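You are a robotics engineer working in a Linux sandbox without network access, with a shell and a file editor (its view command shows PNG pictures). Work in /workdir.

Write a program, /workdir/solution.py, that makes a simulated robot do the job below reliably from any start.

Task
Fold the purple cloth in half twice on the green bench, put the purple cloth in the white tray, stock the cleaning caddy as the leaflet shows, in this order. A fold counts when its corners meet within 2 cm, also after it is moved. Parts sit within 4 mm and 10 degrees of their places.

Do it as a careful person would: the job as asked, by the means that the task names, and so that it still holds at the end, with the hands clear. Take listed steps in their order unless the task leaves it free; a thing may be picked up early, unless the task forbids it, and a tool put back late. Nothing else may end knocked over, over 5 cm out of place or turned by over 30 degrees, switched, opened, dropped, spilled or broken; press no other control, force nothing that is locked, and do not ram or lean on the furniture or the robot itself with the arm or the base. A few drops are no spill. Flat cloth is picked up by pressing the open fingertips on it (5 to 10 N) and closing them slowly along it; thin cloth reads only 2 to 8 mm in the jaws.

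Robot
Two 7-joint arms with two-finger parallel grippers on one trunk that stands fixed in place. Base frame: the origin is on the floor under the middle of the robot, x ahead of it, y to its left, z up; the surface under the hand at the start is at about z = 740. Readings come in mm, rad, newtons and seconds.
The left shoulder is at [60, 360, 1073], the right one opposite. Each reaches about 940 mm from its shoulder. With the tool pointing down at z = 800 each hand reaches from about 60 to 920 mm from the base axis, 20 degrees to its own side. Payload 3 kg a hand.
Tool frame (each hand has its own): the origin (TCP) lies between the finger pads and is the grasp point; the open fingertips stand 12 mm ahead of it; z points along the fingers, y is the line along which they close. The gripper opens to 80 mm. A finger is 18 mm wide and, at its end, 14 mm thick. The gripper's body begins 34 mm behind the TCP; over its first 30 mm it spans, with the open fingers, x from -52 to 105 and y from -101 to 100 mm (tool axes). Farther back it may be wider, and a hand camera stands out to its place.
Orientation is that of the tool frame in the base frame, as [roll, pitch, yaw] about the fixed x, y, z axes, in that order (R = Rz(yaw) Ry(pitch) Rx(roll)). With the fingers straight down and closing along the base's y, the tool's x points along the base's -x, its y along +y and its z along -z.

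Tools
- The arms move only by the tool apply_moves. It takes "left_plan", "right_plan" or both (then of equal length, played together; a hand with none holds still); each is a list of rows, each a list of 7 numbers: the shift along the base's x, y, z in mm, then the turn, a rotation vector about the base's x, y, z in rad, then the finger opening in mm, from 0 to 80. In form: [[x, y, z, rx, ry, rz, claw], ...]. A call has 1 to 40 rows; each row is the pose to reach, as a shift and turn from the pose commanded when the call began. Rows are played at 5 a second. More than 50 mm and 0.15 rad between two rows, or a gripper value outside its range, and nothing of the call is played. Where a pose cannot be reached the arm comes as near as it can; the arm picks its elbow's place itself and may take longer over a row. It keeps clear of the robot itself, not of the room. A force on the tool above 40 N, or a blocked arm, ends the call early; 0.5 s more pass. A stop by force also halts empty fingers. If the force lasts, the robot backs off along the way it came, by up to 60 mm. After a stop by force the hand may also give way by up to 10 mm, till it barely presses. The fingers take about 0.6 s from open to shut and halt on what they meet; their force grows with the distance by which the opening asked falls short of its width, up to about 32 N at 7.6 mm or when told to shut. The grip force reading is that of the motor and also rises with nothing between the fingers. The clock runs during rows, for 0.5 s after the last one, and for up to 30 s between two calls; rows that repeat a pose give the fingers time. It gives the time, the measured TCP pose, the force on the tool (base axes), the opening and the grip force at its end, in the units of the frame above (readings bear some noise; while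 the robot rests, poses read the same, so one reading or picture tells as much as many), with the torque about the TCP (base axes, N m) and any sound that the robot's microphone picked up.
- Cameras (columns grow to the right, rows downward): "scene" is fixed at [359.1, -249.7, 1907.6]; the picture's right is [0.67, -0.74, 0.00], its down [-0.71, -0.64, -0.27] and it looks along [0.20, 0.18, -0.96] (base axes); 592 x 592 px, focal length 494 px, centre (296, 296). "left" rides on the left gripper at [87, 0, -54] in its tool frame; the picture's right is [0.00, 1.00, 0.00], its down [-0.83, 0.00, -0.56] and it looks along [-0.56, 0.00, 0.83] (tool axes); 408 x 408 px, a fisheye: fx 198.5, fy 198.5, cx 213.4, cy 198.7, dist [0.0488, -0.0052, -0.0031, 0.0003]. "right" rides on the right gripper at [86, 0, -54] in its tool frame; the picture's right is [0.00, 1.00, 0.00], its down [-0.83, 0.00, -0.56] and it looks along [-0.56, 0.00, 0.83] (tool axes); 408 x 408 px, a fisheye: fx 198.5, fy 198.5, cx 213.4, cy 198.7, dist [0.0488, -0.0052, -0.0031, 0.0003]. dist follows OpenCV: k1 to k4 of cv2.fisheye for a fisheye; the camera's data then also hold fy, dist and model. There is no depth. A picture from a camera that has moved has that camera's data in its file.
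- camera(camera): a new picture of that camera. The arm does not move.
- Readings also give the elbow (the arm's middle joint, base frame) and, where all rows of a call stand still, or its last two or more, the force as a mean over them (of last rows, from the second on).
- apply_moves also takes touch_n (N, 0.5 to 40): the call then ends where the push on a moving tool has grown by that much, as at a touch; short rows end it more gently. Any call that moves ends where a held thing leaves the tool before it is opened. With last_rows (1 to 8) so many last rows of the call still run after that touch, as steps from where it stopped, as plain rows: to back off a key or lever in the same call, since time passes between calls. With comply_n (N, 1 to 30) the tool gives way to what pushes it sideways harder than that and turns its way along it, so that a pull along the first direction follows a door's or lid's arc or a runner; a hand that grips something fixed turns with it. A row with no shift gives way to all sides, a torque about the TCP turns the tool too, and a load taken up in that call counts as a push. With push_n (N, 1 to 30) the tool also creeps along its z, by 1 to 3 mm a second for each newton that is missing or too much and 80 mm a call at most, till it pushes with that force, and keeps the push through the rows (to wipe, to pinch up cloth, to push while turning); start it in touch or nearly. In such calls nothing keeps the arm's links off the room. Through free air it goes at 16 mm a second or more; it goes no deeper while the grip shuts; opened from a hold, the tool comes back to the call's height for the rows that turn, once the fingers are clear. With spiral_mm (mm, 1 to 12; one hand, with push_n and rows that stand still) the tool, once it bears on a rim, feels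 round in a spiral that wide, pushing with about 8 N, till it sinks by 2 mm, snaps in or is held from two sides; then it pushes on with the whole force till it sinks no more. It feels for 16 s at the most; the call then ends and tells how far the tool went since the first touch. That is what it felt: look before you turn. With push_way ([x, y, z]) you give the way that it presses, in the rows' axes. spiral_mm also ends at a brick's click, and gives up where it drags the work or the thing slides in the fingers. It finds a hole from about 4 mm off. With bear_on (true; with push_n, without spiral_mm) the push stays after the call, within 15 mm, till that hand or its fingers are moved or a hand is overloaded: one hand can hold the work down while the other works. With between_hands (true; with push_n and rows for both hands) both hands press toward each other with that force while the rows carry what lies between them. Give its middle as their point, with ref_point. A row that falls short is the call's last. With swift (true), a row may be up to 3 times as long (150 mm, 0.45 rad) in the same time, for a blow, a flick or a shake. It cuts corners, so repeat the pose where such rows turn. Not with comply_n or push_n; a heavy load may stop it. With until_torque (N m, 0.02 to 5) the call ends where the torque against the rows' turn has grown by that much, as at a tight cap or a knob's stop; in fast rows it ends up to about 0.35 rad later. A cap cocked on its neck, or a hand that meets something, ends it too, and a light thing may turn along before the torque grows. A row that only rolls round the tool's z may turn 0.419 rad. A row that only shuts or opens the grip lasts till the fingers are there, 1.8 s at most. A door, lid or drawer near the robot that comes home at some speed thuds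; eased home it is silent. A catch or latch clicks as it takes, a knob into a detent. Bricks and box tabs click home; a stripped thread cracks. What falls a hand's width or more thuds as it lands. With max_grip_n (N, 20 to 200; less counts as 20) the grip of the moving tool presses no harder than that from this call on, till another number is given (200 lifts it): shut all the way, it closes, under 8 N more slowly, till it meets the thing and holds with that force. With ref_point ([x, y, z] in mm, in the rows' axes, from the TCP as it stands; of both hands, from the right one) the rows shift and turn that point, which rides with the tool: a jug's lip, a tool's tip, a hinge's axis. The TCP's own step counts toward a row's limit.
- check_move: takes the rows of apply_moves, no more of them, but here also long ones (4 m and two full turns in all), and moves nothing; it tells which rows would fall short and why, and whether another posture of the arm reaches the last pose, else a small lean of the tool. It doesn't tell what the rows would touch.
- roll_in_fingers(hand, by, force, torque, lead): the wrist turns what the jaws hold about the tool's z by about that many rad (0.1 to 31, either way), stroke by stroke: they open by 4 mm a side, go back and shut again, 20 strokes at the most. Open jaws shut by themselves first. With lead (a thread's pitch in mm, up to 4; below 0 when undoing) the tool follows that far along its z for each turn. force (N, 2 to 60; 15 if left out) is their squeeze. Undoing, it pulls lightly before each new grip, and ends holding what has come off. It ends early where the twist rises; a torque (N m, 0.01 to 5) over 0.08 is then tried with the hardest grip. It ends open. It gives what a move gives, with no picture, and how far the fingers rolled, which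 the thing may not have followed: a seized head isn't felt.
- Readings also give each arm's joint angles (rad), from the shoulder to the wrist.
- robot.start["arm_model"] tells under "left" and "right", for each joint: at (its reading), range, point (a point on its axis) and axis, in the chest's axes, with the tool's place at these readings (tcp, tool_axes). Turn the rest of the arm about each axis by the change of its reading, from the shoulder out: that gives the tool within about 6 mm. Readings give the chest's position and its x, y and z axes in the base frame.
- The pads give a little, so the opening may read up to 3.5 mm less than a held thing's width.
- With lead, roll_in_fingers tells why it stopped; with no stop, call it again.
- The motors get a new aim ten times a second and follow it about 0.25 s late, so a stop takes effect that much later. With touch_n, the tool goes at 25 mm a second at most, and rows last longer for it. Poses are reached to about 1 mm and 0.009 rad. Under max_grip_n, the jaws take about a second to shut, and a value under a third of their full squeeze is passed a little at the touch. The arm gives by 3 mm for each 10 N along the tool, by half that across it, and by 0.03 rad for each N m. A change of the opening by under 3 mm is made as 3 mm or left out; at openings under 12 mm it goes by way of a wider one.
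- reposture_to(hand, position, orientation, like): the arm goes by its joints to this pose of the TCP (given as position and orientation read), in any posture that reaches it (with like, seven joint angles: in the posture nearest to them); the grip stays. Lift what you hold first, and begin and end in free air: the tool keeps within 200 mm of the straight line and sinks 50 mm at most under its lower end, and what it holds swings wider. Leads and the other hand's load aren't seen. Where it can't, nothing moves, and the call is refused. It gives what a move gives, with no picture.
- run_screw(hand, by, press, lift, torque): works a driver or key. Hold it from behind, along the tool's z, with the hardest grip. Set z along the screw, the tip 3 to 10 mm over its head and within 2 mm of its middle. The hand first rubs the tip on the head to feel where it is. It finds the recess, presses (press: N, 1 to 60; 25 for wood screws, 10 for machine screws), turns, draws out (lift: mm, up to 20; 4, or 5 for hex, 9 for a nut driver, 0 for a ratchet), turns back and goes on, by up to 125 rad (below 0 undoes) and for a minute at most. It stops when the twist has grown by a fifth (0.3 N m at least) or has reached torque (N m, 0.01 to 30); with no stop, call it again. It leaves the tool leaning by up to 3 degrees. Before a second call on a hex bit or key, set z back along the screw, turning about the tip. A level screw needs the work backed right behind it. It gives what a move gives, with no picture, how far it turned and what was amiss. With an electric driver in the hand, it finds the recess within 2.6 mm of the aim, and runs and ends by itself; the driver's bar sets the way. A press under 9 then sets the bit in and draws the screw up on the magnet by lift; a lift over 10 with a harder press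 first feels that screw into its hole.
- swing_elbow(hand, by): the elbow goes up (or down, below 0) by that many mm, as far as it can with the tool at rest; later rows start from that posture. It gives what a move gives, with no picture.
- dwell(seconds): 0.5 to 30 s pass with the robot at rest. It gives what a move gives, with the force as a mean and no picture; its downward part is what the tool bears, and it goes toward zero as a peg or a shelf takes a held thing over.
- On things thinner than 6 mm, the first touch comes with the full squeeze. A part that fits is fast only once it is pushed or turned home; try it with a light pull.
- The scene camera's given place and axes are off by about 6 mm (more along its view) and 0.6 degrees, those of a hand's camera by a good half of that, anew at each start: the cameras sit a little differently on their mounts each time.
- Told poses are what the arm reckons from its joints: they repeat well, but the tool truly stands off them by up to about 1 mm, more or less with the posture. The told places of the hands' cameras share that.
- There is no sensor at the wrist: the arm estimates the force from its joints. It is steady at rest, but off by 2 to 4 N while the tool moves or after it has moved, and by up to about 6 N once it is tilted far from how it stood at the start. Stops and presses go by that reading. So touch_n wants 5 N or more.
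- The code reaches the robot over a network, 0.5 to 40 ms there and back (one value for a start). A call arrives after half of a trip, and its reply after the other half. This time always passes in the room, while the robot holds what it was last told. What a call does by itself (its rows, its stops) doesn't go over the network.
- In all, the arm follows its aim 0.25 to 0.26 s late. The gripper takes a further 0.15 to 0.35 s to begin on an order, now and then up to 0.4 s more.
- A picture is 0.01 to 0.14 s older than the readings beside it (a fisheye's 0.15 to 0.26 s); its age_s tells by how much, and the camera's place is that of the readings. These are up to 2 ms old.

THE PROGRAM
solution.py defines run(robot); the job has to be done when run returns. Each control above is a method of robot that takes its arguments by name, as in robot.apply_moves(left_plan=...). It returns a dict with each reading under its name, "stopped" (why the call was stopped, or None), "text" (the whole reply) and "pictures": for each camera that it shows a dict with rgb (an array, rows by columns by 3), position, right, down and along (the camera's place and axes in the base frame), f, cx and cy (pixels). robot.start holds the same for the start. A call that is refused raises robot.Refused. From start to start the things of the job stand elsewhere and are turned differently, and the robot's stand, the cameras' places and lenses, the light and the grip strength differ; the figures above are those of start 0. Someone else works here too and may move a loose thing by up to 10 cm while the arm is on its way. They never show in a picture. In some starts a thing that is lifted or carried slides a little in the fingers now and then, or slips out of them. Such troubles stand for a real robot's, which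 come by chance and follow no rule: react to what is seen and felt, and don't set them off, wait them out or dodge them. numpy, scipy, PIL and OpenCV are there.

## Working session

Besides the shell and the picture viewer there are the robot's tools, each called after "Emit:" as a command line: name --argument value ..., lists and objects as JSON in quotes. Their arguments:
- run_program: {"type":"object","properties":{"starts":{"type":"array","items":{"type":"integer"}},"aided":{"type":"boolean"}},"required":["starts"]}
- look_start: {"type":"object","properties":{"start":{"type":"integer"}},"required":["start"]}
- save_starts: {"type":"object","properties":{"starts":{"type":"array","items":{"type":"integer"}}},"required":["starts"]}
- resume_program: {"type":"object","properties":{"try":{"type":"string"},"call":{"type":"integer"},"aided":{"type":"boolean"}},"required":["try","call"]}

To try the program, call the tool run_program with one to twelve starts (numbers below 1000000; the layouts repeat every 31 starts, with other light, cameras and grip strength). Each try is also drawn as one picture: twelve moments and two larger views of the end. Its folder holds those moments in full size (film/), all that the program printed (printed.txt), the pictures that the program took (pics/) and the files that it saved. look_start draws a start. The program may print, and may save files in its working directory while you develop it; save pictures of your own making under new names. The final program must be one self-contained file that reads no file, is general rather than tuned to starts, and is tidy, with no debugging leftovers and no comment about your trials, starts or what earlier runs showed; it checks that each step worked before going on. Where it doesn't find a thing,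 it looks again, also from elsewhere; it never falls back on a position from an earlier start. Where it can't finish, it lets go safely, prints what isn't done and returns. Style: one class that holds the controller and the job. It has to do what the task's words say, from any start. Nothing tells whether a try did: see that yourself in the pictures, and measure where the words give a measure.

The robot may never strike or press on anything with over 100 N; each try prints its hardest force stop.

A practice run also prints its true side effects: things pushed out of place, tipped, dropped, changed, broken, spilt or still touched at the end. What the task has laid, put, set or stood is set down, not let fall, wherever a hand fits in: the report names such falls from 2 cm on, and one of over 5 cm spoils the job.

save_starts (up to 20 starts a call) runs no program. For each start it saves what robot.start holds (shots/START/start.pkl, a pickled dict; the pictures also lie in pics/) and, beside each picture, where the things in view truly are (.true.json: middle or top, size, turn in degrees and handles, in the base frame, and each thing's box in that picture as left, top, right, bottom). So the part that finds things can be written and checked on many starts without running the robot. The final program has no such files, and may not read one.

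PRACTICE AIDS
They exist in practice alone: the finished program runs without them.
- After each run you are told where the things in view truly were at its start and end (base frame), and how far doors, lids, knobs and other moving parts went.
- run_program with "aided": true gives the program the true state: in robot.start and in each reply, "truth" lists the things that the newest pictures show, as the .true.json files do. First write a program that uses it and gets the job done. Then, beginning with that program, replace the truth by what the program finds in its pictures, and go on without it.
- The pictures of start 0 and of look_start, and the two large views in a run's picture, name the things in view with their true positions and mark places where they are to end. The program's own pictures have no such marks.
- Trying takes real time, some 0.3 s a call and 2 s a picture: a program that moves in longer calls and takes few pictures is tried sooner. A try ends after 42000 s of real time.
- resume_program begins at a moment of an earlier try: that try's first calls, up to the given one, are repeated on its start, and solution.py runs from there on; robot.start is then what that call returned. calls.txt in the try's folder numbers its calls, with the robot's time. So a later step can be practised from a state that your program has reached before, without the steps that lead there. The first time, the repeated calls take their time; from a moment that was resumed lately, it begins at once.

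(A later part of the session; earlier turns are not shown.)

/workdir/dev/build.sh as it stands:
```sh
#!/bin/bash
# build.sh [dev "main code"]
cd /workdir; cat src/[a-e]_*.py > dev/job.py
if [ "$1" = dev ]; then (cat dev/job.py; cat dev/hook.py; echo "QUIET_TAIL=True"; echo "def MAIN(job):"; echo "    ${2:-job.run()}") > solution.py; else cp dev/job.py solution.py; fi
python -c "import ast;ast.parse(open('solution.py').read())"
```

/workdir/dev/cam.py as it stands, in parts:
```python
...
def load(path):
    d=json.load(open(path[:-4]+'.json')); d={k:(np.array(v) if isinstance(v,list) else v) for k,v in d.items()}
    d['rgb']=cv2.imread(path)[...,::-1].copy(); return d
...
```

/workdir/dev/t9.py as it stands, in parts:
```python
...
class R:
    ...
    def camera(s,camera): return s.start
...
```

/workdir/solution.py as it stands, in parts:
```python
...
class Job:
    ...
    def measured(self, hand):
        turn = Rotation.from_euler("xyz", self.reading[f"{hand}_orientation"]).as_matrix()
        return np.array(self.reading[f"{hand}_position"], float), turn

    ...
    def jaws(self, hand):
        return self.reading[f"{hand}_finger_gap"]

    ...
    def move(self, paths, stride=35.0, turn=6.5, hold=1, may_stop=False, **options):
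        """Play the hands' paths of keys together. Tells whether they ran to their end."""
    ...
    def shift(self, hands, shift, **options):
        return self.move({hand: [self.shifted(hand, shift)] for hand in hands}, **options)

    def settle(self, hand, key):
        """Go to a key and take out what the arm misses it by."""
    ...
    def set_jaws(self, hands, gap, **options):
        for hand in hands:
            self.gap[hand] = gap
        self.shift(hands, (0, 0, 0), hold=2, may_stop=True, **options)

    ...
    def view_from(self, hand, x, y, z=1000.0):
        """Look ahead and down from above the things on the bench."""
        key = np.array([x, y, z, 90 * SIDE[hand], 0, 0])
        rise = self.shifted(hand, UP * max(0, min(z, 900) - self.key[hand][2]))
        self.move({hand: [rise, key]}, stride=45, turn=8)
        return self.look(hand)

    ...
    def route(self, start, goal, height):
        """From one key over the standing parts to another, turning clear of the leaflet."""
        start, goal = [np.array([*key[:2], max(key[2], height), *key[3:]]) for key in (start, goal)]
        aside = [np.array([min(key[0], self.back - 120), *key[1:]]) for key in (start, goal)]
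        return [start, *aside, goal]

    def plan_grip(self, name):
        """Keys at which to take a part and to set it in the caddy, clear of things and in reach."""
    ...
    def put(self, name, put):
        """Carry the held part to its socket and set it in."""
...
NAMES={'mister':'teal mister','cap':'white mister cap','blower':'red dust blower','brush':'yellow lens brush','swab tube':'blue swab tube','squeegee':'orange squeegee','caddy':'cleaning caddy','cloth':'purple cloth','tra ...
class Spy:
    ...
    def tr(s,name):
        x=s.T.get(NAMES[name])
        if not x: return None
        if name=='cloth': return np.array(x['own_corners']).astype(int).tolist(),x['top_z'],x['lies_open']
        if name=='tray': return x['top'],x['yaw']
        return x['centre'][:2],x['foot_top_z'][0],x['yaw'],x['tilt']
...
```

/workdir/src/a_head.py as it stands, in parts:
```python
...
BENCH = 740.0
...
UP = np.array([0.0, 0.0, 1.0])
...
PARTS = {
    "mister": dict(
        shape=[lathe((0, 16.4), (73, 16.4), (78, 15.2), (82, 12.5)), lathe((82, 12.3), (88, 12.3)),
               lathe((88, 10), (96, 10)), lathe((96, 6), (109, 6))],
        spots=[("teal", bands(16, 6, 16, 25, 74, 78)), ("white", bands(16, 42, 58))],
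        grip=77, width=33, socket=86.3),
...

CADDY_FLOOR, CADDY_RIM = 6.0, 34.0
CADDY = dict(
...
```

View /workdir/view/a.png

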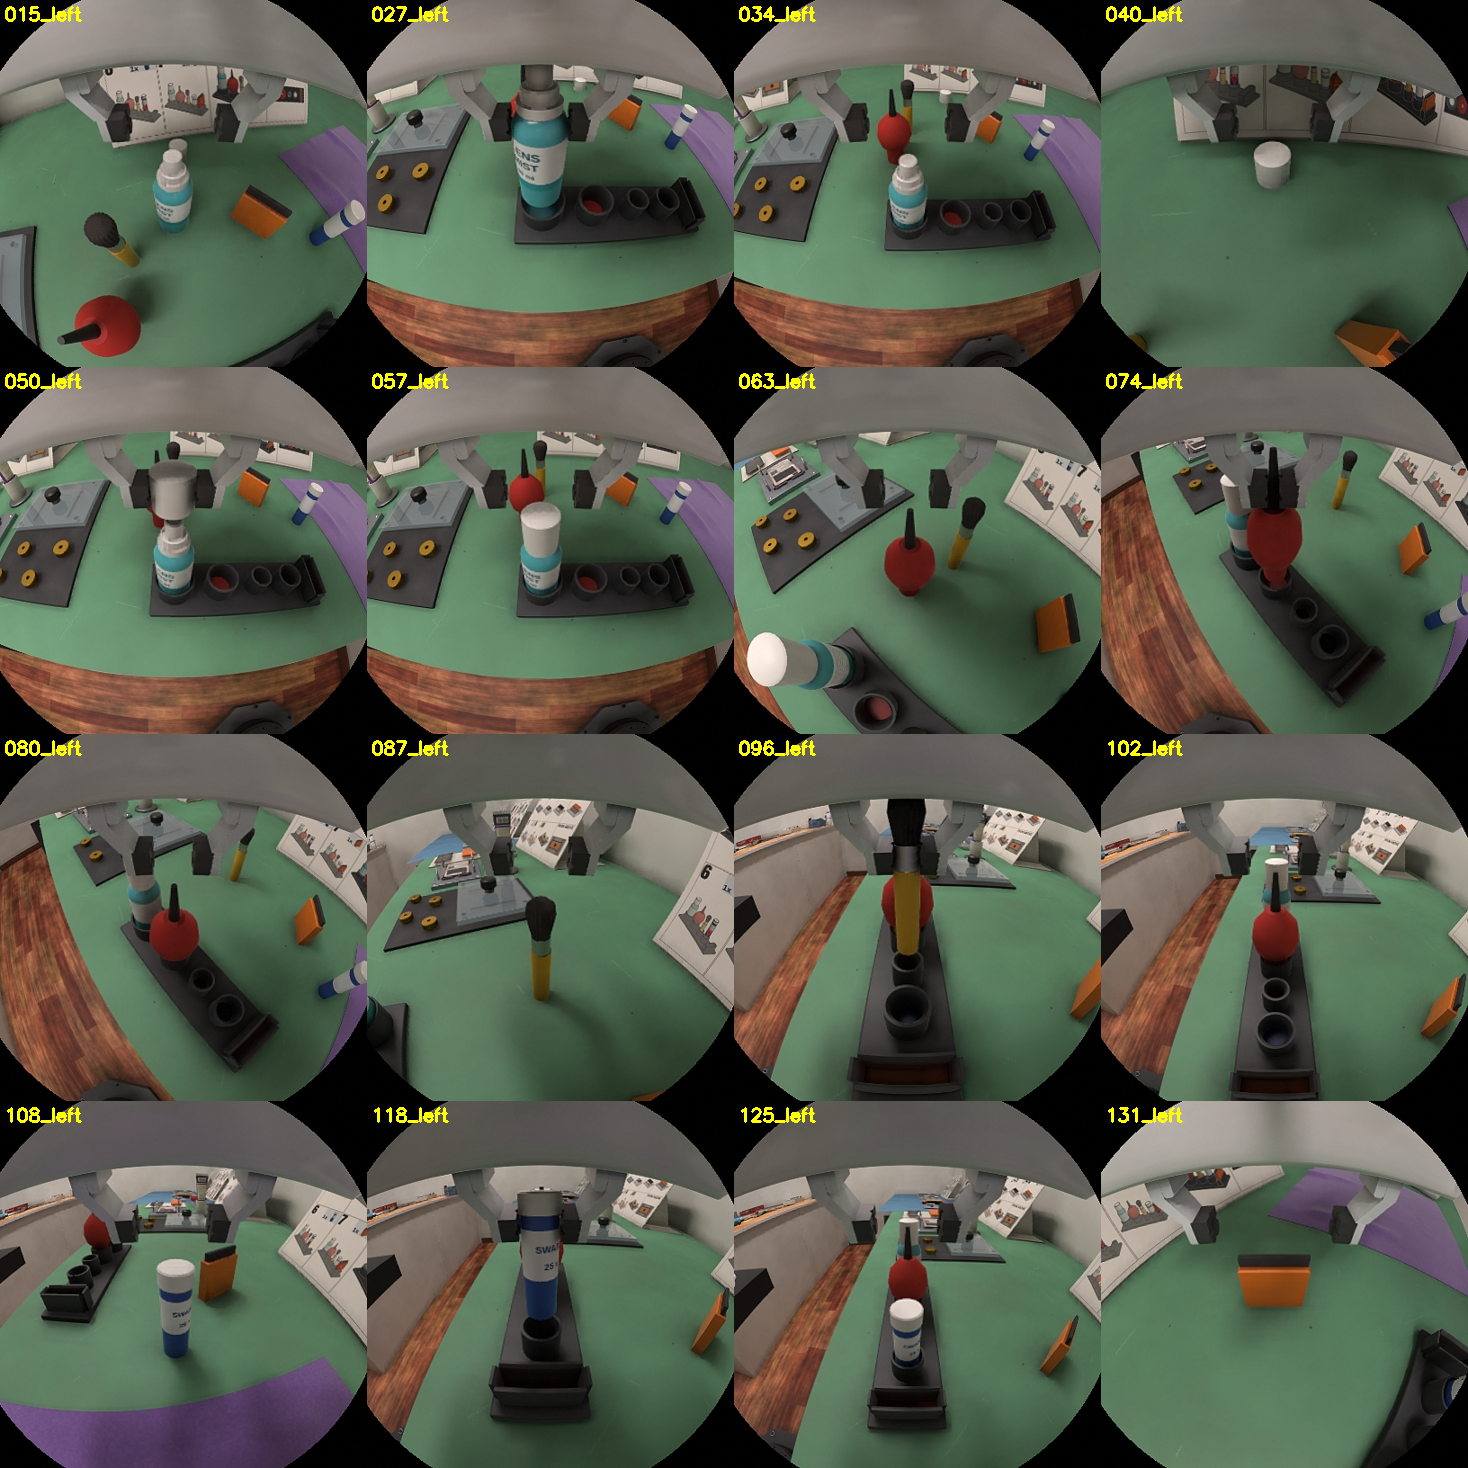

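```bash
cd /workdir && sed -i 's/CADDY_FLOOR, CADDY_RIM = 6.0, 34.0/CADDY_FLOOR, CADDY_RIM = 8.0, 34.0/' src/a_head.py && python - <<'E'
import json
print([t for t in json.load(open('shots/0/pics/000_scene.true.json'))['things'] if 'squee' in t['name'] or 'brush' in t['name']])
E
cat > dev/x1.py <<'E'
def X1(job):
    spy=job.robot; job.edge=452.; job.back=897.
    job.move({'right':[[450,-400,1050,-90,0,0]]},stride=45,turn=8)
    job.view_from('left',600,330,1050); spy.camera(camera='scene')
    def tp(n):
        x=spy.T[NAMES[n]]; return np.array([*x['centre'][:2],x['foot_top_z'][0],x['yaw']+90])
    job.caddy=tp('caddy'); job.caddy[2]=BENCH
    def inhand(n,tag):
        x=spy.T[NAMES[n]]; p,R=job.measured('left'); v=(np.array(x['centre'])-p)@R
        return '%s %s t%d g%.1f |'%(tag,np.round(v).astype(int),x['tilt'],job.jaws('left'))
    for n in PARTS:
        job.standing={m:tp(m) for m in PARTS if spy.T[NAMES[m]]['tilt']<20}
        o=n+': '
        try:
            part=PARTS[n]; take,put=job.plan_grip.__wrapped__(job,n) if hasattr(job.plan_grip,'__wrapped__') else job.plan_grip(n)
            job.gap['left']=part['width']+18
            job.move({'left':job.route(job.key['left'],take,BENCH+140)},stride=45,turn=8)
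            if np.linalg.norm(tp(n)[:2]-job.standing[n][:2])>3:
                o+='WAS MOVED '; job.standing[n]=tp(n); take,put=job.plan_grip(n); job.move({'left':job.route(job.key['left'],take,BENCH+140)},stride=45,turn=8)
            job.settle('left',take); job.set_jaws(['left'],0,max_grip_n=200); o+=inhand(n,'grip')+str(job.reading['left_grip_force'])
            for k in job.route(job.key['left'],put,job.key['left'][2]+135):
                job.move({'left':[k]},stride=30); o+=inhand(n,'')
            job.settle('left',put+[0,0,32,0,0,0]); o+=inhand(n,'hover')
            job.move({'left':[put]},stride=5,touch_n=7,may_stop=True); o+=' left %.1f'%(job.key['left'][2]-put[2])
            if n=='cap': job.move({"left": [job.key["left"]]}, hold=5, push_n=28, push_way=[0, 0, -1], may_stop=True); o+=' pushed %.1f %s'%(job.key['left'][2]-put[2],'snap' in job.reading['text'])
        except Exception as e: o+=' EXC '+str(e)[:80]+' at '+str(job.reading['left_position'])
        job.set_jaws(['left'],PARTS[n]['width']+14); job.shift(['left'],UP*max(0,BENCH+140-job.key['left'][2]),stride=15)
        print('>>',o,spy.tr(n))
E
bash dev/build.sh dev "X1(job)" && cat dev/x1.py >> solution.py
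```

```text
[{'name': 'yellow lens brush', 'centre': [721.0, 376.0, 792.0], 'size': [19.0, 19.0, 105.0], 'yaw': -72.0, 'tilt': 0, 'foot_top_z': [740.0, 845.0], 'box': [199, 147, 213, 174]}, {'name': 'orange squeegee', 'centre': [726.0, 232.0, 771.0], 'size': [12.0, 52.0, 62.0], 'yaw': -53.0, 'tilt': 0, 'foot_top_z': [740.0, 802.0], 'box': [245, 183, 253, 212]}]
```

Emit:
run_program --starts '[0,1,2,3,4,5]' --aided true

```text
start 0: the program ran to its end; ended at 136 s after 82 calls; force stops 0; side effects: none; picture: runs/036_start0/film.png
truly, at the start (base frame, mm): purple cloth middle [683.0, -84.0, 741.0], its own corners [[472.0, 55.0, 741.0], [542.0, -293.0, 741.0], [891.0, -219.0, 741.0], [823.0, 120.0, 741.0]], 100% lying open; green bench top [797.0, 283.0, 740.0], turned -90.0 degrees; tray top [625.0, -454.0, 744.0], turned -109.0 degrees; teal mister middle [757.0, 320.0, 794.0], turned -142.0 degrees; red dust blower middle [660.0, 394.0, 799.0], turned 12.0 degrees; yellow lens brush middle [721.0, 376.0, 792.0], turned -72.0 degrees; blue swab tube middle [675.0, 146.0, 781.0], turned 41.0 degrees; orange squeegee middle [726.0, 232.0, 771.0], turned -53.0 degrees; white mister cap middle [857.0, 288.0, 753.0], turned 81.0 degrees; cleaning caddy middle [547.0, 288.0, 757.0], turned -90.0 degrees; brass thumb nut middle [599.0, 538.0, 753.0], turned -90.0 degrees; brass thumb nut middle [547.0, 578.0, 753.0], turned -90.0 degrees
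truly, at the end (base frame, mm): purple cloth middle [683.0, -84.0, 741.0], its own corners [[472.0, 55.0, 741.0], [542.0, -293.0, 741.0], [891.0, -219.0, 741.0], [823.0, 120.0, 741.0]], 100% lying open; green bench top [797.0, 283.0, 740.0], turned -90.0 degrees; tray top [625.0, -454.0, 744.0], turned -109.0 degrees; teal mister middle [548.0, 374.0, 802.0], turned -126.0 degrees; red dust blower middle [547.0, 321.0, 807.0], turned 22.0 degrees; yellow lens brush middle [548.0, 276.0, 800.0], turned -50.0 degrees; blue swab tube middle [546.0, 235.0, 789.0], turned 40.0 degrees; orange squeegee middle [547.0, 194.0, 779.0], turned 90.0 degrees; white mister cap middle [548.0, 374.0, 849.0], turned 89.0 degrees; cleaning caddy middle [547.0, 288.0, 757.0], turned -90.0 degrees; white tray middle [625.0, -454.0, 755.0], turned -109.0 degrees; brass thumb nut middle [599.0, 538.0, 753.0], turned -90.0 degrees; brass thumb nut middle [547.0, 578.0, 753.0], turned -90.0 degrees; clamp rest middle [652.0, 598.0, 746.0], turned -90.0 degrees; leaflet middle [994.0, 174.0, 873.0], turned -90.0 degrees; brass thumb nut middle [599.0, 618.0, 753.0], turned -90.0 degrees
 8 (left hand): the force on the tool changed by as much as was asked; the commanded pose now lies on the row's line, as far along as th"] L [546.9, 374.4, 854.3] [2.2, -0.8, 0.3] 25.7 R [449.8, -399.6, 1061.9] [0.4, -0.1, 0.2] 80.0
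   #27 t43 ['heard: snap'] L [548.8, 373.9, 853.0] [-2.9, -2.2, 26.9] 25.7 R [449.3, -399.9, 1062.0] [0.5, -0.1, 0.3] 80.0
>> cap: grip [1 0 4] t0 g25.7 |32.1 [1 1 4] t0 g25.7 | [1 1 5] t0 g25.7 | [1 1 4] t0 g25.7 | [1 1 4] t0 g25.7 |hover [1 1 4] t0 g25.7 | left 1.3 pushed 0.0 True ([548.0, 374.0], 836.0, 89.0, 0)
#30 t46 plan_grip blower [[660. 394. 825. 135.   0.   0.] [547.  321.2 833.  142.5   0.    0. ]] | true ([660.0, 394.0], 740.0, 12.0, 0) jaws 39.8 80.0
>> blower: grip [-1  0 39] t0 g6.2 |32.2 [ 0  0 38] t0 g6.2 | [ 0  0 39] t0 g6.2 | [ 0  0 39] t0 g6.2 | [-1  0 39] t0 g6.2 |hover [ 0  0 39] t0 g6.2 | left 0.0 ([547.0, 321.0], 748.0, 22.0, 0)
#43 t66 plan_grip brush [[722.7 380.2 800.9 157.5   0.  -22. ] [547.  280.  808.9 180.    0.  -22. ]] | true ([721.0, 376.0], 740.0, -72.0, 0) jaws 23.4 80.0
>> brush: grip [ 7  0 17] t1 g14.4 |32.3 [ 8  0 18] t1 g14.4 | [ 8  0 17] t1 g14.4 | [ 7  0 18] t1 g14.4 | [ 7  0 18] t1 g14.4 |hover [ 7  0 17] t1 g14.4 | left 0.0 ([548.0, 276.0], 748.0, -50.0, 0)
#57 t89 plan_grip swab tube [[676.7 150.2 794.9 157.5   0.  -22. ] [548.7 239.9 802.9 157.5   0.  -22. ]] | true ([675.0, 146.0], 740.0, 41.0, 0) jaws 29.2 80.0
>> swab tube: grip [10  0 24] t0 g23.4 |31.8 [11  0 24] t0 g23.4 | [10  0 23] t0 g23.4 | [10  0 24] t1 g23.4 | [11  0 24] t1 g23.4 |hover [11  0 24] t1 g23.4 | left 0.0 ([546.0, 235.0], 748.0, 40.0, 0)
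#71 t111 plan_grip squeegee [[726. 232. 774.  37.   0.   0.] [547.  193.6 782.  180.    0.    0. ]] | true ([726.0, 232.0], 740.0, -53.0, 0) jaws 37.4 80.0
>> squeegee: grip [ 0  0 15] t0 g51.5 |32.1 [ 0  0 15] t0 g51.5 | [ 0  0 15] t0 g51.5 | [ 0  0 15] t0 g51.5 | [-1  0 15] t0 g51.5 |hover [-1  0 15] t0 g51.5 | left 0.0 ([547.0, 194.0], 748.0, 90.0, 0)
END t136 real 102 {'mister': ([548.0, 374.0], 748.0, -126.0, 0), 'cap': ([548.0, 374.0], 836.0, 89.0, 0), 'blower': ([547.0, 321.0], 748.0, 22.0, 0), 'brush': ([548.0, 276.0], 748.0, -50.0, 0), 'swab tube': ([546.0, 235.0], 748.0, 40.0, 0), 'squeegee': ([547.0, 194.0], 748.0, 90.0, 0), 'caddy': ([547.0, 288.0], 740.0, -90.0, 0), 'cloth': ([[472, 55, 741], [542, -293, 741], [891, -219, 741], [823, 120, 741]], 750.0, 1.0), 'tray': ([625.0, -454.0, 744.0], -109.0)}

start 1: the program ran to its end; ended at 143 s after 84 calls; force stops 0; side effects: none; picture: runs/036_start1/film.png
truly, at the start (base frame, mm): purple cloth middle [678.0, -14.0, 741.0], its own corners [[467.0, 126.0, 741.0], [536.0, -223.0, 741.0], [886.0, -149.0, 741.0], [818.0, 190.0, 741.0]], 100% lying open; green bench top [797.0, 383.0, 740.0], turned -90.0 degrees; tray top [763.0, -391.0, 744.0], turned -97.0 degrees; teal mister middle [804.0, 503.0, 794.0], turned -7.0 degrees; red dust blower middle [670.0, 521.0, 799.0], turned -136.0 degrees; yellow lens brush middle [725.0, 378.0, 792.0], turned -126.0 degrees; blue swab tube middle [754.0, 447.0, 781.0], turned 32.0 degrees; orange squeegee middle [731.0, 326.0, 771.0], turned -104.0 degrees; white mister cap middle [639.0, 278.0, 753.0], turned -65.0 degrees; brass thumb nut middle [547.0, 678.0, 753.0], turned -90.0 degrees; brass thumb nut middle [547.0, 758.0,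 753.0], turned -90.0 degrees; white tray middle [763.0, -391.0, 755.0], turned -97.0 degrees; brass thumb nut middle [599.0, 718.0, 753.0], turned -90.0 degrees; brass thumb nut middle [599.0, 638.0, 753.0], turned -90.0 degrees
truly, at the end (base frame, mm): purple cloth middle [678.0, -14.0, 741.0], its own corners [[467.0, 126.0, 741.0], [536.0, -223.0, 741.0], [886.0, -149.0, 741.0], [818.0, 190.0, 741.0]], 100% lying open; green bench top [797.0, 383.0, 740.0], turned -90.0 degrees; tray top [763.0, -391.0, 744.0], turned -97.0 degrees; teal mister middle [548.0, 474.0, 802.0], turned -7.0 degrees; red dust blower middle [547.0, 421.0, 807.0], turned -135.0 degrees; yellow lens brush middle [546.0, 376.0, 800.0], turned -126.0 degrees; blue swab tube middle [547.0, 336.0, 789.0], turned 54.0 degrees; orange squeegee middle [547.0, 294.0, 779.0], turned -90.0 degrees; white mister cap middle [548.0, 474.0, 849.0], turned -65.0 degrees; cleaning caddy middle [547.0, 388.0, 757.0], turned -90.0 degrees; brass thumb nut middle [599.0, 638.0, 753.0], turned -90.0 degrees; brass thumb nut middle [547.0, 678.0, 753.0], turned -90.0 degrees; clamp rest middle [652.0, 698.0, 746.0], turned -90.0 degrees; white tray middle [763.0, -391.0, 755.0], turned -97.0 degrees; brass thumb nut middle [599.0, 718.0, 753.0], turned -90.0 degrees
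-0.5, 26.9] 25.5 R [449.4, -400.0, 1062.2] [1.5, 1.3, 0.5] 80.1
>> cap: grip [-1  0  5] t0 g25.5 |37.2 [0 0 5] t0 g25.5 | [0 0 5] t0 g25.5 | [-1  0  5] t0 g25.5 | [-1  0  5] t0 g25.5 |hover [-1  0  4] t0 g25.5 | left 2.1 pushed 0.4 True ([548.0, 474.0], 836.0, -65.0, 0)
#33 t52 plan_grip blower [[670.  521.  825.  142.5   0.    0. ] [547.  421.2 833.  142.5   0.    0. ]] | true ([670.0, 521.0], 740.0, -136.0, 0) jaws 40.5 80.1
>> blower: grip [-1  0 38] t0 g6.0 |36.9 [ 0  0 37] t1 g6.0 | [ 0  0 38] t1 g6.0 | [-1  0 37] t1 g6.0 | [ 0  1 37] t0 g6.0 |hover [-1  0 38] t0 g6.0 | left 0.0 ([547.0, 421.0], 748.0, -135.0, 0)
#47 t74 plan_grip brush [[725.  378.  800.   22.5   0.    0. ] [547.  375.5 808.   22.5   0.    0. ]] | true ([725.0, 378.0], 740.0, -126.0, 0) jaws 23.1 80.1
>> brush: grip [ 0  0 20] t0 g14.1 |36.9 [ 0  0 20] t1 g14.1 | [ 0  0 20] t1 g14.1 | [ 0 -1 20] t1 g14.1 | [ 0 -1 20] t1 g14.1 |hover [ 1  0 20] t1 g14.1 | left 0.0 ([546.0, 376.0], 748.0, -126.0, 0)
#61 t99 plan_grip swab tube [[756.7 450.6 794.9 142.5   0.  -22. ] [548.2 340.  802.9 165.    0.  -22. ]] | true ([754.0, 447.0], 740.0, 32.0, 0) jaws 29.1 80.1
   #70 t119 ["stopped in row 8 (left hand): the force on the tool changed by as much as was asked; the commanded pose now lies on the row's line, as far along as th"] L [546.8, 336.3, 814.1] [0.7, 0.4, 0.6] 23.7 R [450.0, -399.7, 1062.1] [-0.3, -0.3, -2.3] 80.1
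>> swab tube: grip [10  0 23] t0 g24.0 |36.5 [10  0 23] t0 g24.0 | [10  0 23] t0 g24.0 | [10  0 23] t0 g23.7 | [ 9  0 23] t0 g23.7 |hover [10  0 23] t0 g23.7 | left 0.1 ([547.0, 336.0], 748.0, 54.0, 0)
#73 t122 plan_grip squeegee [[731. 326. 774. 166.   0.   0.] [547.  293.6 782.  180.    0.    0. ]] | true ([731.0, 326.0], 740.0, -104.0, 0) jaws 36.9 80.1
>> squeegee: grip [ 0  0 15] t0 g51.3 |37.1 [ 0  0 15] t0 g51.3 | [ 0  0 15] t0 g51.3 | [ 0  0 15] t0 g51.3 | [ 0  0 15] t0 g51.3 |hover [ 0  0 15] t0 g51.3 | left 0.0 ([547.0, 294.0], 748.0, -90.0, 0)
END t143 real 104 {'mister': ([548.0, 474.0], 748.0, -7.0, 0), 'cap': ([548.0, 474.0], 836.0, -65.0, 0), 'blower': ([547.0, 421.0], 748.0, -135.0, 0), 'brush': ([546.0, 376.0], 748.0, -126.0, 0), 'swab tube': ([547.0, 336.0], 748.0, 54.0, 0), 'squeegee': ([547.0, 294.0], 748.0, -90.0, 0), 'caddy': ([547.0, 388.0], 740.0, -90.0, 0), 'cloth': ([[467, 126, 741], [536, -223, 741], [886, -149, 741], [818, 190, 741]], 750.0, 1.0), 'tray': ([763.0, -391.0, 744.0], -97.0)}

start 2: the program ran to its end; ended at 120 s after 74 calls; force stops 0; side effects: none; picture: runs/036_start2/film.png
truly, at the start (base frame, mm): purple cloth middle [682.0, -87.0, 741.0], its own corners [[470.0, 51.0, 741.0], [541.0, -297.0, 741.0], [890.0, -221.0, 741.0], [821.0, 118.0, 741.0]], 100% lying open; green bench top [797.0, 283.0, 740.0], turned -90.0 degrees; tray top [660.0, -500.0, 744.0], turned -87.0 degrees; teal mister middle [761.0, 252.0, 794.0], turned -40.0 degrees; red dust blower middle [834.0, 154.0, 799.0], turned 138.0 degrees; yellow lens brush middle [678.0, 347.0, 792.0], turned -127.0 degrees; blue swab tube middle [734.0, 146.0, 781.0], turned 132.0 degrees; orange squeegee middle [645.0, 241.0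, 771.0], turned -56.0 degrees; white mister cap middle [857.0, 247.0, 753.0], turned 111.0 degrees; cleaning caddy middle [547.0, 288.0, 757.0], turned -90.0 degrees; brass thumb nut middle [599.0, 538.0, 753.0], turned -90.0 degrees; white tray middle [660.0, -500.0, 755.0], turned -87.0 degrees; brass thumb nut middle [547.0, 578.0, 753.0], turned -90.0 degrees
truly, at the end (base frame, mm): purple cloth middle [682.0, -87.0, 741.0], its own corners [[470.0, 51.0, 741.0], [541.0, -297.0, 741.0], [890.0, -221.0, 741.0], [821.0, 118.0, 741.0]], 100% lying open; green bench top [797.0, 283.0, 740.0], turned -90.0 degrees; tray top [660.0, -500.0, 744.0], turned -87.0 degrees; teal mister middle [623.0, 337.0, 794.0], turned -90.0 degrees; red dust blower middle [547.0, 321.0, 807.0], turned 175.0 degrees; yellow lens brush middle [546.0, 276.0, 800.0], turned 172.0 degrees; blue swab tube middle [548.0, 236.0, 789.0], turned 133.0 degrees; orange squeegee middle [548.0, 194.0, 779.0], turned -90.0 degrees; white mister cap middle [857.0, 247.0, 753.0], turned 111.0 degrees; cleaning caddy middle [547.0, 288.0, 757.0], turned -90.0 degrees; brass thumb nut middle [599.0, 538.0, 753.0], turned -90.0 degrees; white tray middle [660.0, -500.0, 755.0], turned -87.0 degrees; brass thumb nut middle [547.0, 578.0, 753.0], turned -90.0 degrees; clamp rest middle [652.0, 598.0, 746.0], turned -90.0 degrees; brass thumb nut middle [599.0, 618.0, 753.0], turned -90.0 degrees
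 hand would fall short: row 6 (row 6: the arm is stretched; short by 23.0 mm and 0.0 rad; another posture of the arm reaches the last po
   check left hand would fall short: row 6 (row 6: the arm is stretched; short by 23.0 mm and 0.0 rad; another posture of the arm reaches the last po
   check left hand would fall short: row 6 (row 6: the arm is stretched; short by 23.0 mm and 0.0 rad; another posture of the arm reaches the last po
>> cap:  EXC no way to grip the cap at [547.0, 374.5, 951.6] ([857.0, 247.0], 740.0, 111.0, 0)
#20 t23 plan_grip blower [[834.  154.  825.   52.5   0.    0. ] [547.  321.2 833.   90.    0.    0. ]] | true ([834.0, 154.0], 740.0, 138.0, 0) jaws 40.0 80.0
>> blower: grip [ 1  0 38] t1 g6.4 |29.8 [ 1  0 38] t1 g6.4 | [ 1  0 38] t1 g6.4 | [ 1  0 38] t1 g6.4 | [ 1  0 38] t1 g6.4 |hover [ 0  0 38] t1 g6.4 | left 0.0 ([547.0, 321.0], 748.0, 175.0, 0)
#33 t46 plan_grip brush [[678.  347.  800.   67.5   0.    0. ] [547.  275.5 808.    7.5   0.    0. ]] | true ([678.0, 347.0], 740.0, -127.0, 0) jaws 23.4 80.0
>> brush: grip [ 1  1 20] t1 g14.4 |29.6 [ 0  1 20] t1 g14.4 | [ 1  1 20] t1 g14.4 | [ 1  0 19] t1 g14.4 | [ 1  0 19] t1 g14.4 |hover [ 1  0 20] t1 g14.4 | left 0.0 ([546.0, 276.0], 748.0, 172.0, 0)
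#47 t68 plan_grip swab tube [[735.2 150.3 794.9 165.    0.  -22. ] [548.2 240.  802.9 165.    0.  -22. ]] | true ([734.0, 146.0], 740.0, 132.0, 0) jaws 29.4 80.0
>> swab tube: grip [ 9  0 24] t1 g23.4 |30.1 [ 9  0 23] t1 g23.4 | [ 9  0 23] t0 g23.4 | [ 9 -1 23] t0 g23.4 | [10  0 23] t0 g23.4 |hover [ 9  0 23] t0 g23.4 | left 0.0 ([547.0, 236.0], 748.0, 133.0, 0)
#61 t94 plan_grip squeegee [[642.5 244.7 774.9  34.    0.   22. ] [547.  198.1 782.9   0.    0.   22. ]] | true ([645.0, 241.0], 740.0, -56.0, 0) jaws 37.4 80.0
>> squeegee: grip [-5  1 13] t0 g52.0 |29.7 [-5  0 14] t0 g52.0 | [-5  0 14] t0 g52.0 | [-5  1 14] t0 g52.0 | [-5  1 14] t0 g52.0 |hover [-5  0 14] t0 g52.0 | left 0.0 ([548.0, 194.0], 748.0, -90.0, 0)
END t120 real 88 {'mister': ([623.0, 337.0], 740.0, -90.0, 0), 'cap': ([857.0, 247.0], 740.0, 111.0, 0), 'blower': ([547.0, 321.0], 748.0, 175.0, 0), 'brush': ([546.0, 276.0], 748.0, 172.0, 0), 'swab tube': ([548.0, 236.0], 748.0, 133.0, 0), 'squeegee': ([548.0, 194.0], 748.0, -90.0, 0), 'caddy': ([547.0, 288.0], 740.0, -90.0, 0), 'cloth': ([[470, 51, 741], [541, -297, 741], [890, -221, 741], [821, 118, 741]], 750.0, 1.0), 'tray': ([660.0, -500.0, 744.0], -87.0)}

start 3: the program ran to its end; ended at 102 s after 63 calls; force stops 0; side effects: none; picture: runs/036_start3/film.png
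truly, at the start (base frame, mm): purple cloth middle [707.0, -37.0, 741.0], its own corners [[501.0, 110.0, 741.0], [558.0, -240.0, 741.0], [910.0, -180.0, 741.0], [855.0, 162.0, 741.0]], 100% lying open; green bench top [797.0, 333.0, 740.0], turned -90.0 degrees; tray top [715.0, -407.0, 744.0], turned -95.0 degrees; teal mister middle [766.0, 326.0, 794.0], turned 3.0 degrees; red dust blower middle [738.0, 485.0, 799.0], turned 119.0 degrees; yellow lens brush middle [784.0, 264.0, 792.0], turned -76.0 degrees; blue swab tube middle [721.0, 352.0, 781.0], turned 5.0 degrees; orange squeegee middle [656.0, 240.0, 771.0], turned -82.0 degrees; white mister cap middle [806.0, 519.0, 753.0], turned 105.0 degrees; cleaning caddy middle [547.0, 338.0, 757.0], turned -90.0 degrees; brass thumb nut middle [599.0, 588.0, 753.0], turned -90.0 degrees; white tray middle [715.0, -407.0, 755.0], turned -95.0 degrees; brass thumb nut middle [547.0, 628.0, 753.0], turned -90.0 degrees
truly, at the end (base frame, mm): purple cloth middle [707.0, -37.0, 741.0], its own corners [[501.0, 110.0, 741.0], [558.0, -240.0, 741.0], [910.0, -180.0, 741.0], [855.0, 162.0, 741.0]], 100% lying open; green bench top [797.0, 333.0, 740.0], turned -90.0 degrees; tray top [715.0, -407.0, 744.0], turned -95.0 degrees; teal mister middle [548.0, 423.0, 802.0], turned 78.0 degrees; red dust blower middle [737.0, 485.0, 799.0], turned 113.0 degrees; yellow lens brush middle [547.0, 325.0, 801.0], turned -84.0 degrees; blue swab tube middle [632.0, 252.0, 751.0], turned -40.0 degrees; orange squeegee middle [665.0, 208.0, 746.0], turned 100.0 degrees; white mister cap middle [548.0, 423.0, 849.0], turned 130.0 degrees; cleaning caddy middle [547.0, 338.0, 757.0], turned -90.0 degrees; brass thumb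 nut middle [599.0, 588.0, 753.0], turned -90.0 degrees; brass thumb nut middle [547.0, 628.0, 753.0], turned -90.0 degrees; clamp rest middle [652.0, 648.0, 746.0], turned -90.0 degrees; clear press plate middle [707.0, 648.0, 770.0], turned -90.0 degrees; brass thumb nut middle [599.0, 668.0, 753.0], turned -90.0 degrees; white tray middle [715.0, -407.0, 755.0], turned -95.0 degrees
.9, -399.7, 1061.9] [0.1, -2.4, -1.3] 80.0
   #30 t48 ['heard: snap'] L [550.2, 424.0, 853.3] [-5.3, 2.0, 29.1] 25.4 R [449.2, -400.0, 1061.8] [0.4, -2.6, -1.3] 80.0
>> cap: grip [0 0 4] t1 g25.4 |20.9 [ 0 -1  5] t1 g25.0 | [-1  0  4] t1 g25.0 | [-1  0  4] t1 g25.0 | [0 0 4] t1 g25.0 |hover [-1  0  4] t1 g25.0 | left 1.6 pushed 0.3 True ([548.0, 423.0], 836.0, 130.0, 0)
#33 t51 plan_grip blower [[738.  485.  825.  142.5   0.    0. ] [547.  371.2 833.  142.5   0.    0. ]] | true ([738.0, 485.0], 740.0, 119.0, 0) jaws 40.2 80.0
   #36 t59 ['stopped in row 2 (left hand): the held thing left the tool; the commanded pose is now the measured one'] L [736.5, 484.6, 834.0] [-1.1, 1.7, 2.9] 17.9 R [449.8, -399.6, 1061.7] [0.3, -2.1, -0.9] 80.0
>> blower:  EXC a move ended early: stopped in row 2 (left hand): the held thing left the tool;  at [736.5, 484.6, 834.0] ([737.0, 485.0], 740.0, 113.0, 0)
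#39 t61 plan_grip brush [[784.  264.  800.  127.5   0.    0. ] [547.  325.5 808.  120.    0.    0. ]] | true ([784.0, 264.0], 740.0, -76.0, 0) jaws 22.6 80.0
>> brush: grip [ 0  0 19] t0 g14.4 |20.7 [ 0  0 19] t0 g14.4 | [ 0  0 19] t0 g14.4 | [ 0  0 19] t0 g14.4 | [ 0  0 19] t0 g14.4 |hover [ 0 -1 19] t0 g14.4 | left 0.0 ([547.0, 325.0], 748.0, -84.0, 0)
#52 t84 plan_grip swab tube [[721.3 354.5 794.3 172.5   0.  -12. ] [547.3 288.2 802.3 172.5   0.  -12. ]] | true ([721.0, 352.0], 740.0, 5.0, 0) jaws 29.2 80.0
   #59 t97 ['heard: thud', 'stopped in row 6 (left hand): the held thing left the tool; the commanded pose is now the measured one'] L [594.3, 303.6, 940.7] [-1.7, 1.7, 1.4] 0.0 R [449.8, -399.7, 1061.7] [-0.3, -2.4, -0.7] 80.0
>> swab tube: grip [ 5  0 24] t0 g24.2 |21.3 [ 6  0 24] t0 g24.2 | [ 5  0 24] t0 g24.2 | EXC a move ended early: stopped in row 6 (left hand): the held thing left the tool;  at [594.3, 303.6, 940.7] ([632.0, 252.0], 738.0, -40.0, 89)
>> squeegee:  EXC 'squeegee' at [594.2, 303.3, 940.7] ([665.0, 208.0], 740.0, 100.0, 90)
END t102 real 78 {'mister': ([548.0, 423.0], 748.0, 78.0, 0), 'cap': ([548.0, 423.0], 836.0, 130.0, 0), 'blower': ([737.0, 485.0], 740.0, 113.0, 0), 'brush': ([547.0, 325.0], 748.0, -84.0, 0), 'swab tube': ([632.0, 252.0], 738.0, -40.0, 89), 'squeegee': ([665.0, 208.0], 740.0, 100.0, 90), 'caddy': ([547.0, 338.0], 740.0, -90.0, 0), 'cloth': ([[501, 110, 741], [558, -240, 741], [910, -180, 741], [855, 162, 741]], 750.0, 1.0), 'tray': ([715.0, -407.0, 744.0], -95.0)}

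start 4: the program ran to its end; ended at 149 s after 90 calls; force stops 0; side effects: none; picture: runs/036_start4/film.png
truly, at the start (base frame, mm): purple cloth middle [685.0, -86.0, 741.0], its own corners [[471.0, 49.0, 741.0], [548.0, -298.0, 741.0], [896.0, -217.0, 741.0], [821.0, 121.0, 741.0]], 100% lying open; green bench top [797.0, 283.0, 740.0], turned -90.0 degrees; tray top [680.0, -451.0, 744.0], turned -90.0 degrees; teal mister middle [725.0, 293.0, 794.0], turned -137.0 degrees; red dust blower middle [815.0, 266.0, 799.0], turned -179.0 degrees; yellow lens brush middle [746.0, 212.0, 792.0], turned -114.0 degrees; blue swab tube middle [631.0, 402.0, 781.0], turned 84.0 degrees; orange squeegee middle [660.0, 194.0, 771.0], turned -49.0 degrees; white mister cap middle [877.0, 298.0, 753.0], turned 148.0 degrees; red frame middle [637.0, 833.0, 756.0], turned 180.0 degrees; brass thumb nut middle [547.0, 658.0, 753.0], turned -90.0 degrees; purple glue tube middle [772.0, 763.0, 829.0], turned 0.0 degrees; brass thumb nut middle [599.0, 618.0, 753.0], turned -90.0 degrees; new display middle [572.0, 1068.0, 753.0], turned 180.0 degrees; brass thumb nut middle [547.0, 578.0, 753.0], turned -90.0 degrees; glue stand middle [772.0, 763.0, 771.0], turned -90.0 degrees
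truly, at the end (base frame, mm): purple cloth middle [685.0, -86.0, 741.0], its own corners [[471.0, 49.0, 741.0], [548.0, -298.0, 741.0], [896.0, -217.0, 741.0], [821.0, 121.0, 741.0]], 100% lying open; green bench top [797.0, 283.0, 740.0], turned -90.0 degrees; tray top [680.0, -451.0, 744.0], turned -90.0 degrees; teal mister middle [548.0, 375.0, 802.0], turned -115.0 degrees; red dust blower middle [547.0, 322.0, 807.0], turned 150.0 degrees; yellow lens brush middle [547.0, 276.0, 800.0], turned -114.0 degrees; blue swab tube middle [547.0, 235.0, 789.0], turned 40.0 degrees; orange squeegee middle [547.0, 194.0, 779.0], turned 90.0 degrees; white mister cap middle [548.0, 375.0, 849.0], turned 148.0 degrees; cleaning caddy middle [547.0, 288.0, 757.0], turned -90.0 degrees; brass thumb nut middle [599.0, 538.0, 753.0], turned -90.0 degrees; white tray middle [680.0, -451.0, 755.0], turned -90.0 degrees; brass thumb nut middle [547.0, 578.0, 753.0], turned -90.0 degrees; clamp rest middle [652.0, 598.0, 746.0], turned -90.0 degrees; brass thumb nut middle [599.0, 618.0, 753.0], turned -90.0 degrees
 [[815.  266.  825.  172.5   0.    0. ] [547.  321.2 833.  142.5   0.    0. ]] | true ([815.0, 266.0], 740.0, -179.0, 0) jaws 39.6 80.1
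>> blower: grip [-1  0 39] t1 g6.4 |25.1 [ 0  0 38] t1 g6.4 | [-1  0 38] t1 g6.4 | [-1  1 38] t1 g6.4 | [ 0  1 38] t1 g6.4 |hover [ 0  0 38] t1 g6.4 | left 0.0 ([547.0, 322.0], 748.0, 150.0, 0)
#48 t76 plan_grip brush [[746.  216.5 800.9 180.    0.  -22. ] [547.  280.  808.9 180.    0.  -22. ]] | true ([746.0, 212.0], 740.0, -114.0, 0) jaws 23.3 80.1
>> brush: grip [ 8  0 18] t1 g14.3 |24.9 [ 8  0 17] t1 g14.3 | [ 8  0 18] t1 g14.3 | [ 8  0 18] t1 g14.3 | [ 8  0 18] t1 g14.3 |hover [ 8  0 18] t1 g14.3 | left 0.0 ([547.0, 277.0], 748.0, -114.0, 0)
   check left hand would fall short: row 8, 9, 10, 11, 12, 13, 14 (row 8: joint 2, 7 at its end (1 is at the shoulder); short by 5.0 mm and 1.344 rad
   check left hand would fall short: row 7, 8, 9, 10, 11, 12, 13, 14 (row 7: joint 2, 7 at its end (1 is at the shoulder); short by 8.0 mm and 1.885 
#64 t99 plan_grip swab tube [[628.7 403.  794.3  67.5   0.   12. ] [546.  238.  802.3  22.5   0.   12. ]] | true ([631.0, 402.0], 740.0, 84.0, 0) jaws 29.3 80.1
   #75 t122 ["stopped in row 8 (left hand): the force on the tool changed by as much as was asked; the commanded pose now lies on the row's line, as far along as th"] L [547.7, 234.7, 814.0] [0.4, 1.3, -0.1] 24.0 R [449.9, -399.7, 1061.7] [0.3, -0.1, 0.1] 80.1
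>> swab tube: grip [-5  1 25] t0 g24.0 |25.3 [-5  0 25] t0 g24.0 | [-5  0 25] t0 g24.0 | [-5  0 25] t0 g24.0 | [-4  0 25] t0 g24.0 |hover [-4  0 25] t0 g24.0 | left 0.0 ([547.0, 236.0], 748.0, 40.0, 0)
#78 t125 plan_grip squeegee [[660. 194. 774.  41.   0.   0.] [547.  193.6 782.  180.    0.    0. ]] | true ([660.0, 194.0], 740.0, -49.0, 0) jaws 37.0 80.1
>> squeegee: grip [ 0  0 15] t0 g51.5 |25.3 [ 0  0 15] t0 g51.5 | [ 0  0 15] t0 g51.5 | [-1  0 15] t0 g51.5 | [ 0  0 15] t0 g51.5 |hover [ 0  0 15] t0 g51.5 | left 0.0 ([547.0, 194.0], 748.0, 90.0, 0)
END t149 real 116 {'mister': ([548.0, 375.0], 748.0, -115.0, 0), 'cap': ([548.0, 375.0], 836.0, 148.0, 0), 'blower': ([547.0, 322.0], 748.0, 150.0, 0), 'brush': ([547.0, 276.0], 748.0, -114.0, 0), 'swab tube': ([547.0, 235.0], 748.0, 40.0, 0), 'squeegee': ([547.0, 194.0], 748.0, 90.0, 0), 'caddy': ([547.0, 288.0], 740.0, -90.0, 0), 'cloth': ([[471, 49, 741], [548, -298, 741], [896, -217, 741], [821, 121, 741]], 750.0, 1.0), 'tray': ([680.0, -451.0, 744.0], -90.0)}

start 5: the program ran to its end; ended at 140 s after 80 calls; force stops 0; side effects: none; picture: runs/036_start5/film.png
truly, at the start (base frame, mm): purple cloth middle [679.0, -25.0, 741.0], its own corners [[464.0, 107.0, 741.0], [544.0, -238.0, 741.0], [891.0, -153.0, 741.0], [812.0, 184.0, 741.0]], 100% lying open; green bench top [797.0, 333.0, 740.0], turned -90.0 degrees; tray top [649.0, -409.0, 744.0], turned -73.0 degrees; teal mister middle [812.0, 376.0, 794.0], turned 116.0 degrees; red dust blower middle [747.0, 444.0, 799.0], turned -160.0 degrees; yellow lens brush middle [652.0, 364.0, 792.0], turned -79.0 degrees; blue swab tube middle [767.0, 308.0, 781.0], turned -1.0 degrees; orange squeegee middle [626.0, 262.0, 771.0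], turned -59.0 degrees; white mister cap middle [680.0, 203.0, 753.0], turned 125.0 degrees; white tray middle [649.0, -409.0, 755.0], turned -73.0 degrees; brass thumb nut middle [547.0, 708.0, 753.0], turned -90.0 degrees; brass thumb nut middle [547.0, 628.0, 753.0], turned -90.0 degrees; brass thumb nut middle [599.0, 668.0, 753.0], turned -90.0 degrees; brass thumb nut middle [599.0, 588.0, 753.0], turned -90.0 degrees; clamp rest middle [652.0, 648.0, 746.0], turned -90.0 degrees; red frame middle [637.0, 883.0, 756.0], turned 180.0 degrees
truly, at the end (base frame, mm): purple cloth middle [679.0, -25.0, 741.0], its own corners [[464.0, 107.0, 741.0], [544.0, -238.0, 741.0], [891.0, -153.0, 741.0], [812.0, 184.0, 741.0]], 100% lying open; green bench top [797.0, 333.0, 740.0], turned -90.0 degrees; tray top [649.0, -409.0, 744.0], turned -73.0 degrees; teal mister middle [879.0, 389.0, 757.0], turned 96.0 degrees; red dust blower middle [548.0, 371.0, 807.0], turned -160.0 degrees; yellow lens brush middle [546.0, 326.0, 800.0], turned -57.0 degrees; blue swab tube middle [546.0, 285.0, 789.0], turned -1.0 degrees; orange squeegee middle [547.0, 244.0, 779.0], turned 90.0 degrees; white mister cap middle [547.0, 424.0, 761.0], turned 133.0 degrees; cleaning caddy middle [547.0, 338.0, 757.0], turned -90.0 degrees; white tray middle [649.0, -409.0, 755.0], turned -73.0 degrees; brass thumb nut middle [599.0, 588.0, 753.0], turned -90.0 degrees; brass thumb nut middle [547.0, 628.0, 753.0], turned -90.0 degrees; clamp rest middle [652.0, 648.0, 746.0], turned -90.0 degrees; brass thumb nut middle [599.0, 668.0, 753.0], turned -90.0 degrees

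>> mister: grip [-1  0 22] t0 g32.2 |38.1 EXC a move ended early: stopped in row 6 (left hand): the held thing left the tool;  at [811.6, 376.6, 952.9] ([879.0, 389.0], 738.0, 96.0, 90)
#13 t19 plan_grip cap [[680.  203.  745.   82.5   0.    0. ] [547.  424.3 841.   90.    0.    0. ]] | true ([680.0, 203.0], 740.0, 125.0, 0) jaws 47.1 80.0
>> cap: grip [0 0 4] t0 g25.0 |38.1 [0 0 3] t0 g25.0 | [-1  1  3] t0 g25.0 | [-1  1  3] t0 g25.0 | [-1  0  3] t0 g25.0 |hover [0 0 3] t0 g25.0 | left 0.0 pushed -36.5 False ([547.0, 424.0], 748.0, 133.0, 0)
#28 t42 plan_grip blower [[747. 444. 825.  90.   0.   0.] [547.  371.2 833.   90.    0.    0. ]] | true ([747.0, 444.0], 740.0, -160.0, 0) jaws 40.0 80.0
>> blower: grip [ 0  1 38] t1 g6.2 |37.9 [ 0  1 38] t1 g6.2 | [ 0  1 38] t1 g6.2 | [-1  1 38] t1 g6.2 | [-1  1 38] t0 g6.2 |hover [ 0  0 38] t0 g6.2 | left 0.0 ([548.0, 371.0], 748.0, -160.0, 0)
#40 t62 plan_grip brush [[652. 364. 800. -30.   0.   0.] [547.  325.5 808.   -7.5   0.    0. ]] | true ([652.0, 364.0], 740.0, -79.0, 0) jaws 23.1 80.0
>> brush: grip [ 0  0 19] t1 g14.0 |38.2 [ 0 -1 19] t1 g14.0 | [ 0 -1 19] t1 g14.0 | [ 0 -1 19] t1 g14.0 | [ 0  0 19] t1 g14.0 |hover [-1  0 19] t1 g14.0 | left 0.0 ([546.0, 326.0], 748.0, -57.0, 0)
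#54 t86 plan_grip swab tube [[768.2 312.3 794.9 165.    0.  -22. ] [548.2 290.  802.9 165.    0.  -22. ]] | true ([767.0, 308.0], 740.0, -1.0, 0) jaws 29.1 80.0
>> swab tube: grip [10  1 24] t0 g24.1 |38.2 [10  0 24] t1 g24.1 | [10  0 23] t1 g24.1 | [10  0 23] t1 g24.1 | [10  0 23] t1 g24.1 |hover [ 9  1 23] t1 g24.1 | left 0.0 ([546.0, 285.0], 748.0, -1.0, 0)
#68 t112 plan_grip squeegee [[626. 262. 774.  31.   0.   0.] [547.  243.6 782.  180.    0.    0. ]] | true ([626.0, 262.0], 740.0, -59.0, 0) jaws 37.1 80.0
>> squeegee: grip [ 0  0 15] t0 g51.6 |37.6 [ 0  0 15] t0 g51.6 | [ 0  0 15] t0 g51.5 | [ 0  0 15] t0 g51.5 | [ 0  0 15] t0 g51.5 |hover [ 0  0 15] t0 g51.5 | left 0.0 ([547.0, 244.0], 748.0, 90.0, 0)
END t140 real 101 {'mister': ([879.0, 389.0], 738.0, 96.0, 90), 'cap': ([547.0, 424.0], 748.0, 133.0, 0), 'blower': ([548.0, 371.0], 748.0, -160.0, 0), 'brush': ([546.0, 326.0], 748.0, -57.0, 0), 'swab tube': ([546.0, 285.0], 748.0, -1.0, 0), 'squeegee': ([547.0, 244.0], 748.0, 90.0, 0), 'caddy': ([547.0, 338.0], 740.0, -90.0, 0), 'cloth': ([[464, 107, 741], [544, -238, 741], [891, -153, 741], [812, 184, 741]], 750.0, 1.0), 'tray': ([649.0, -409.0, 744.0], -73.0)}
```

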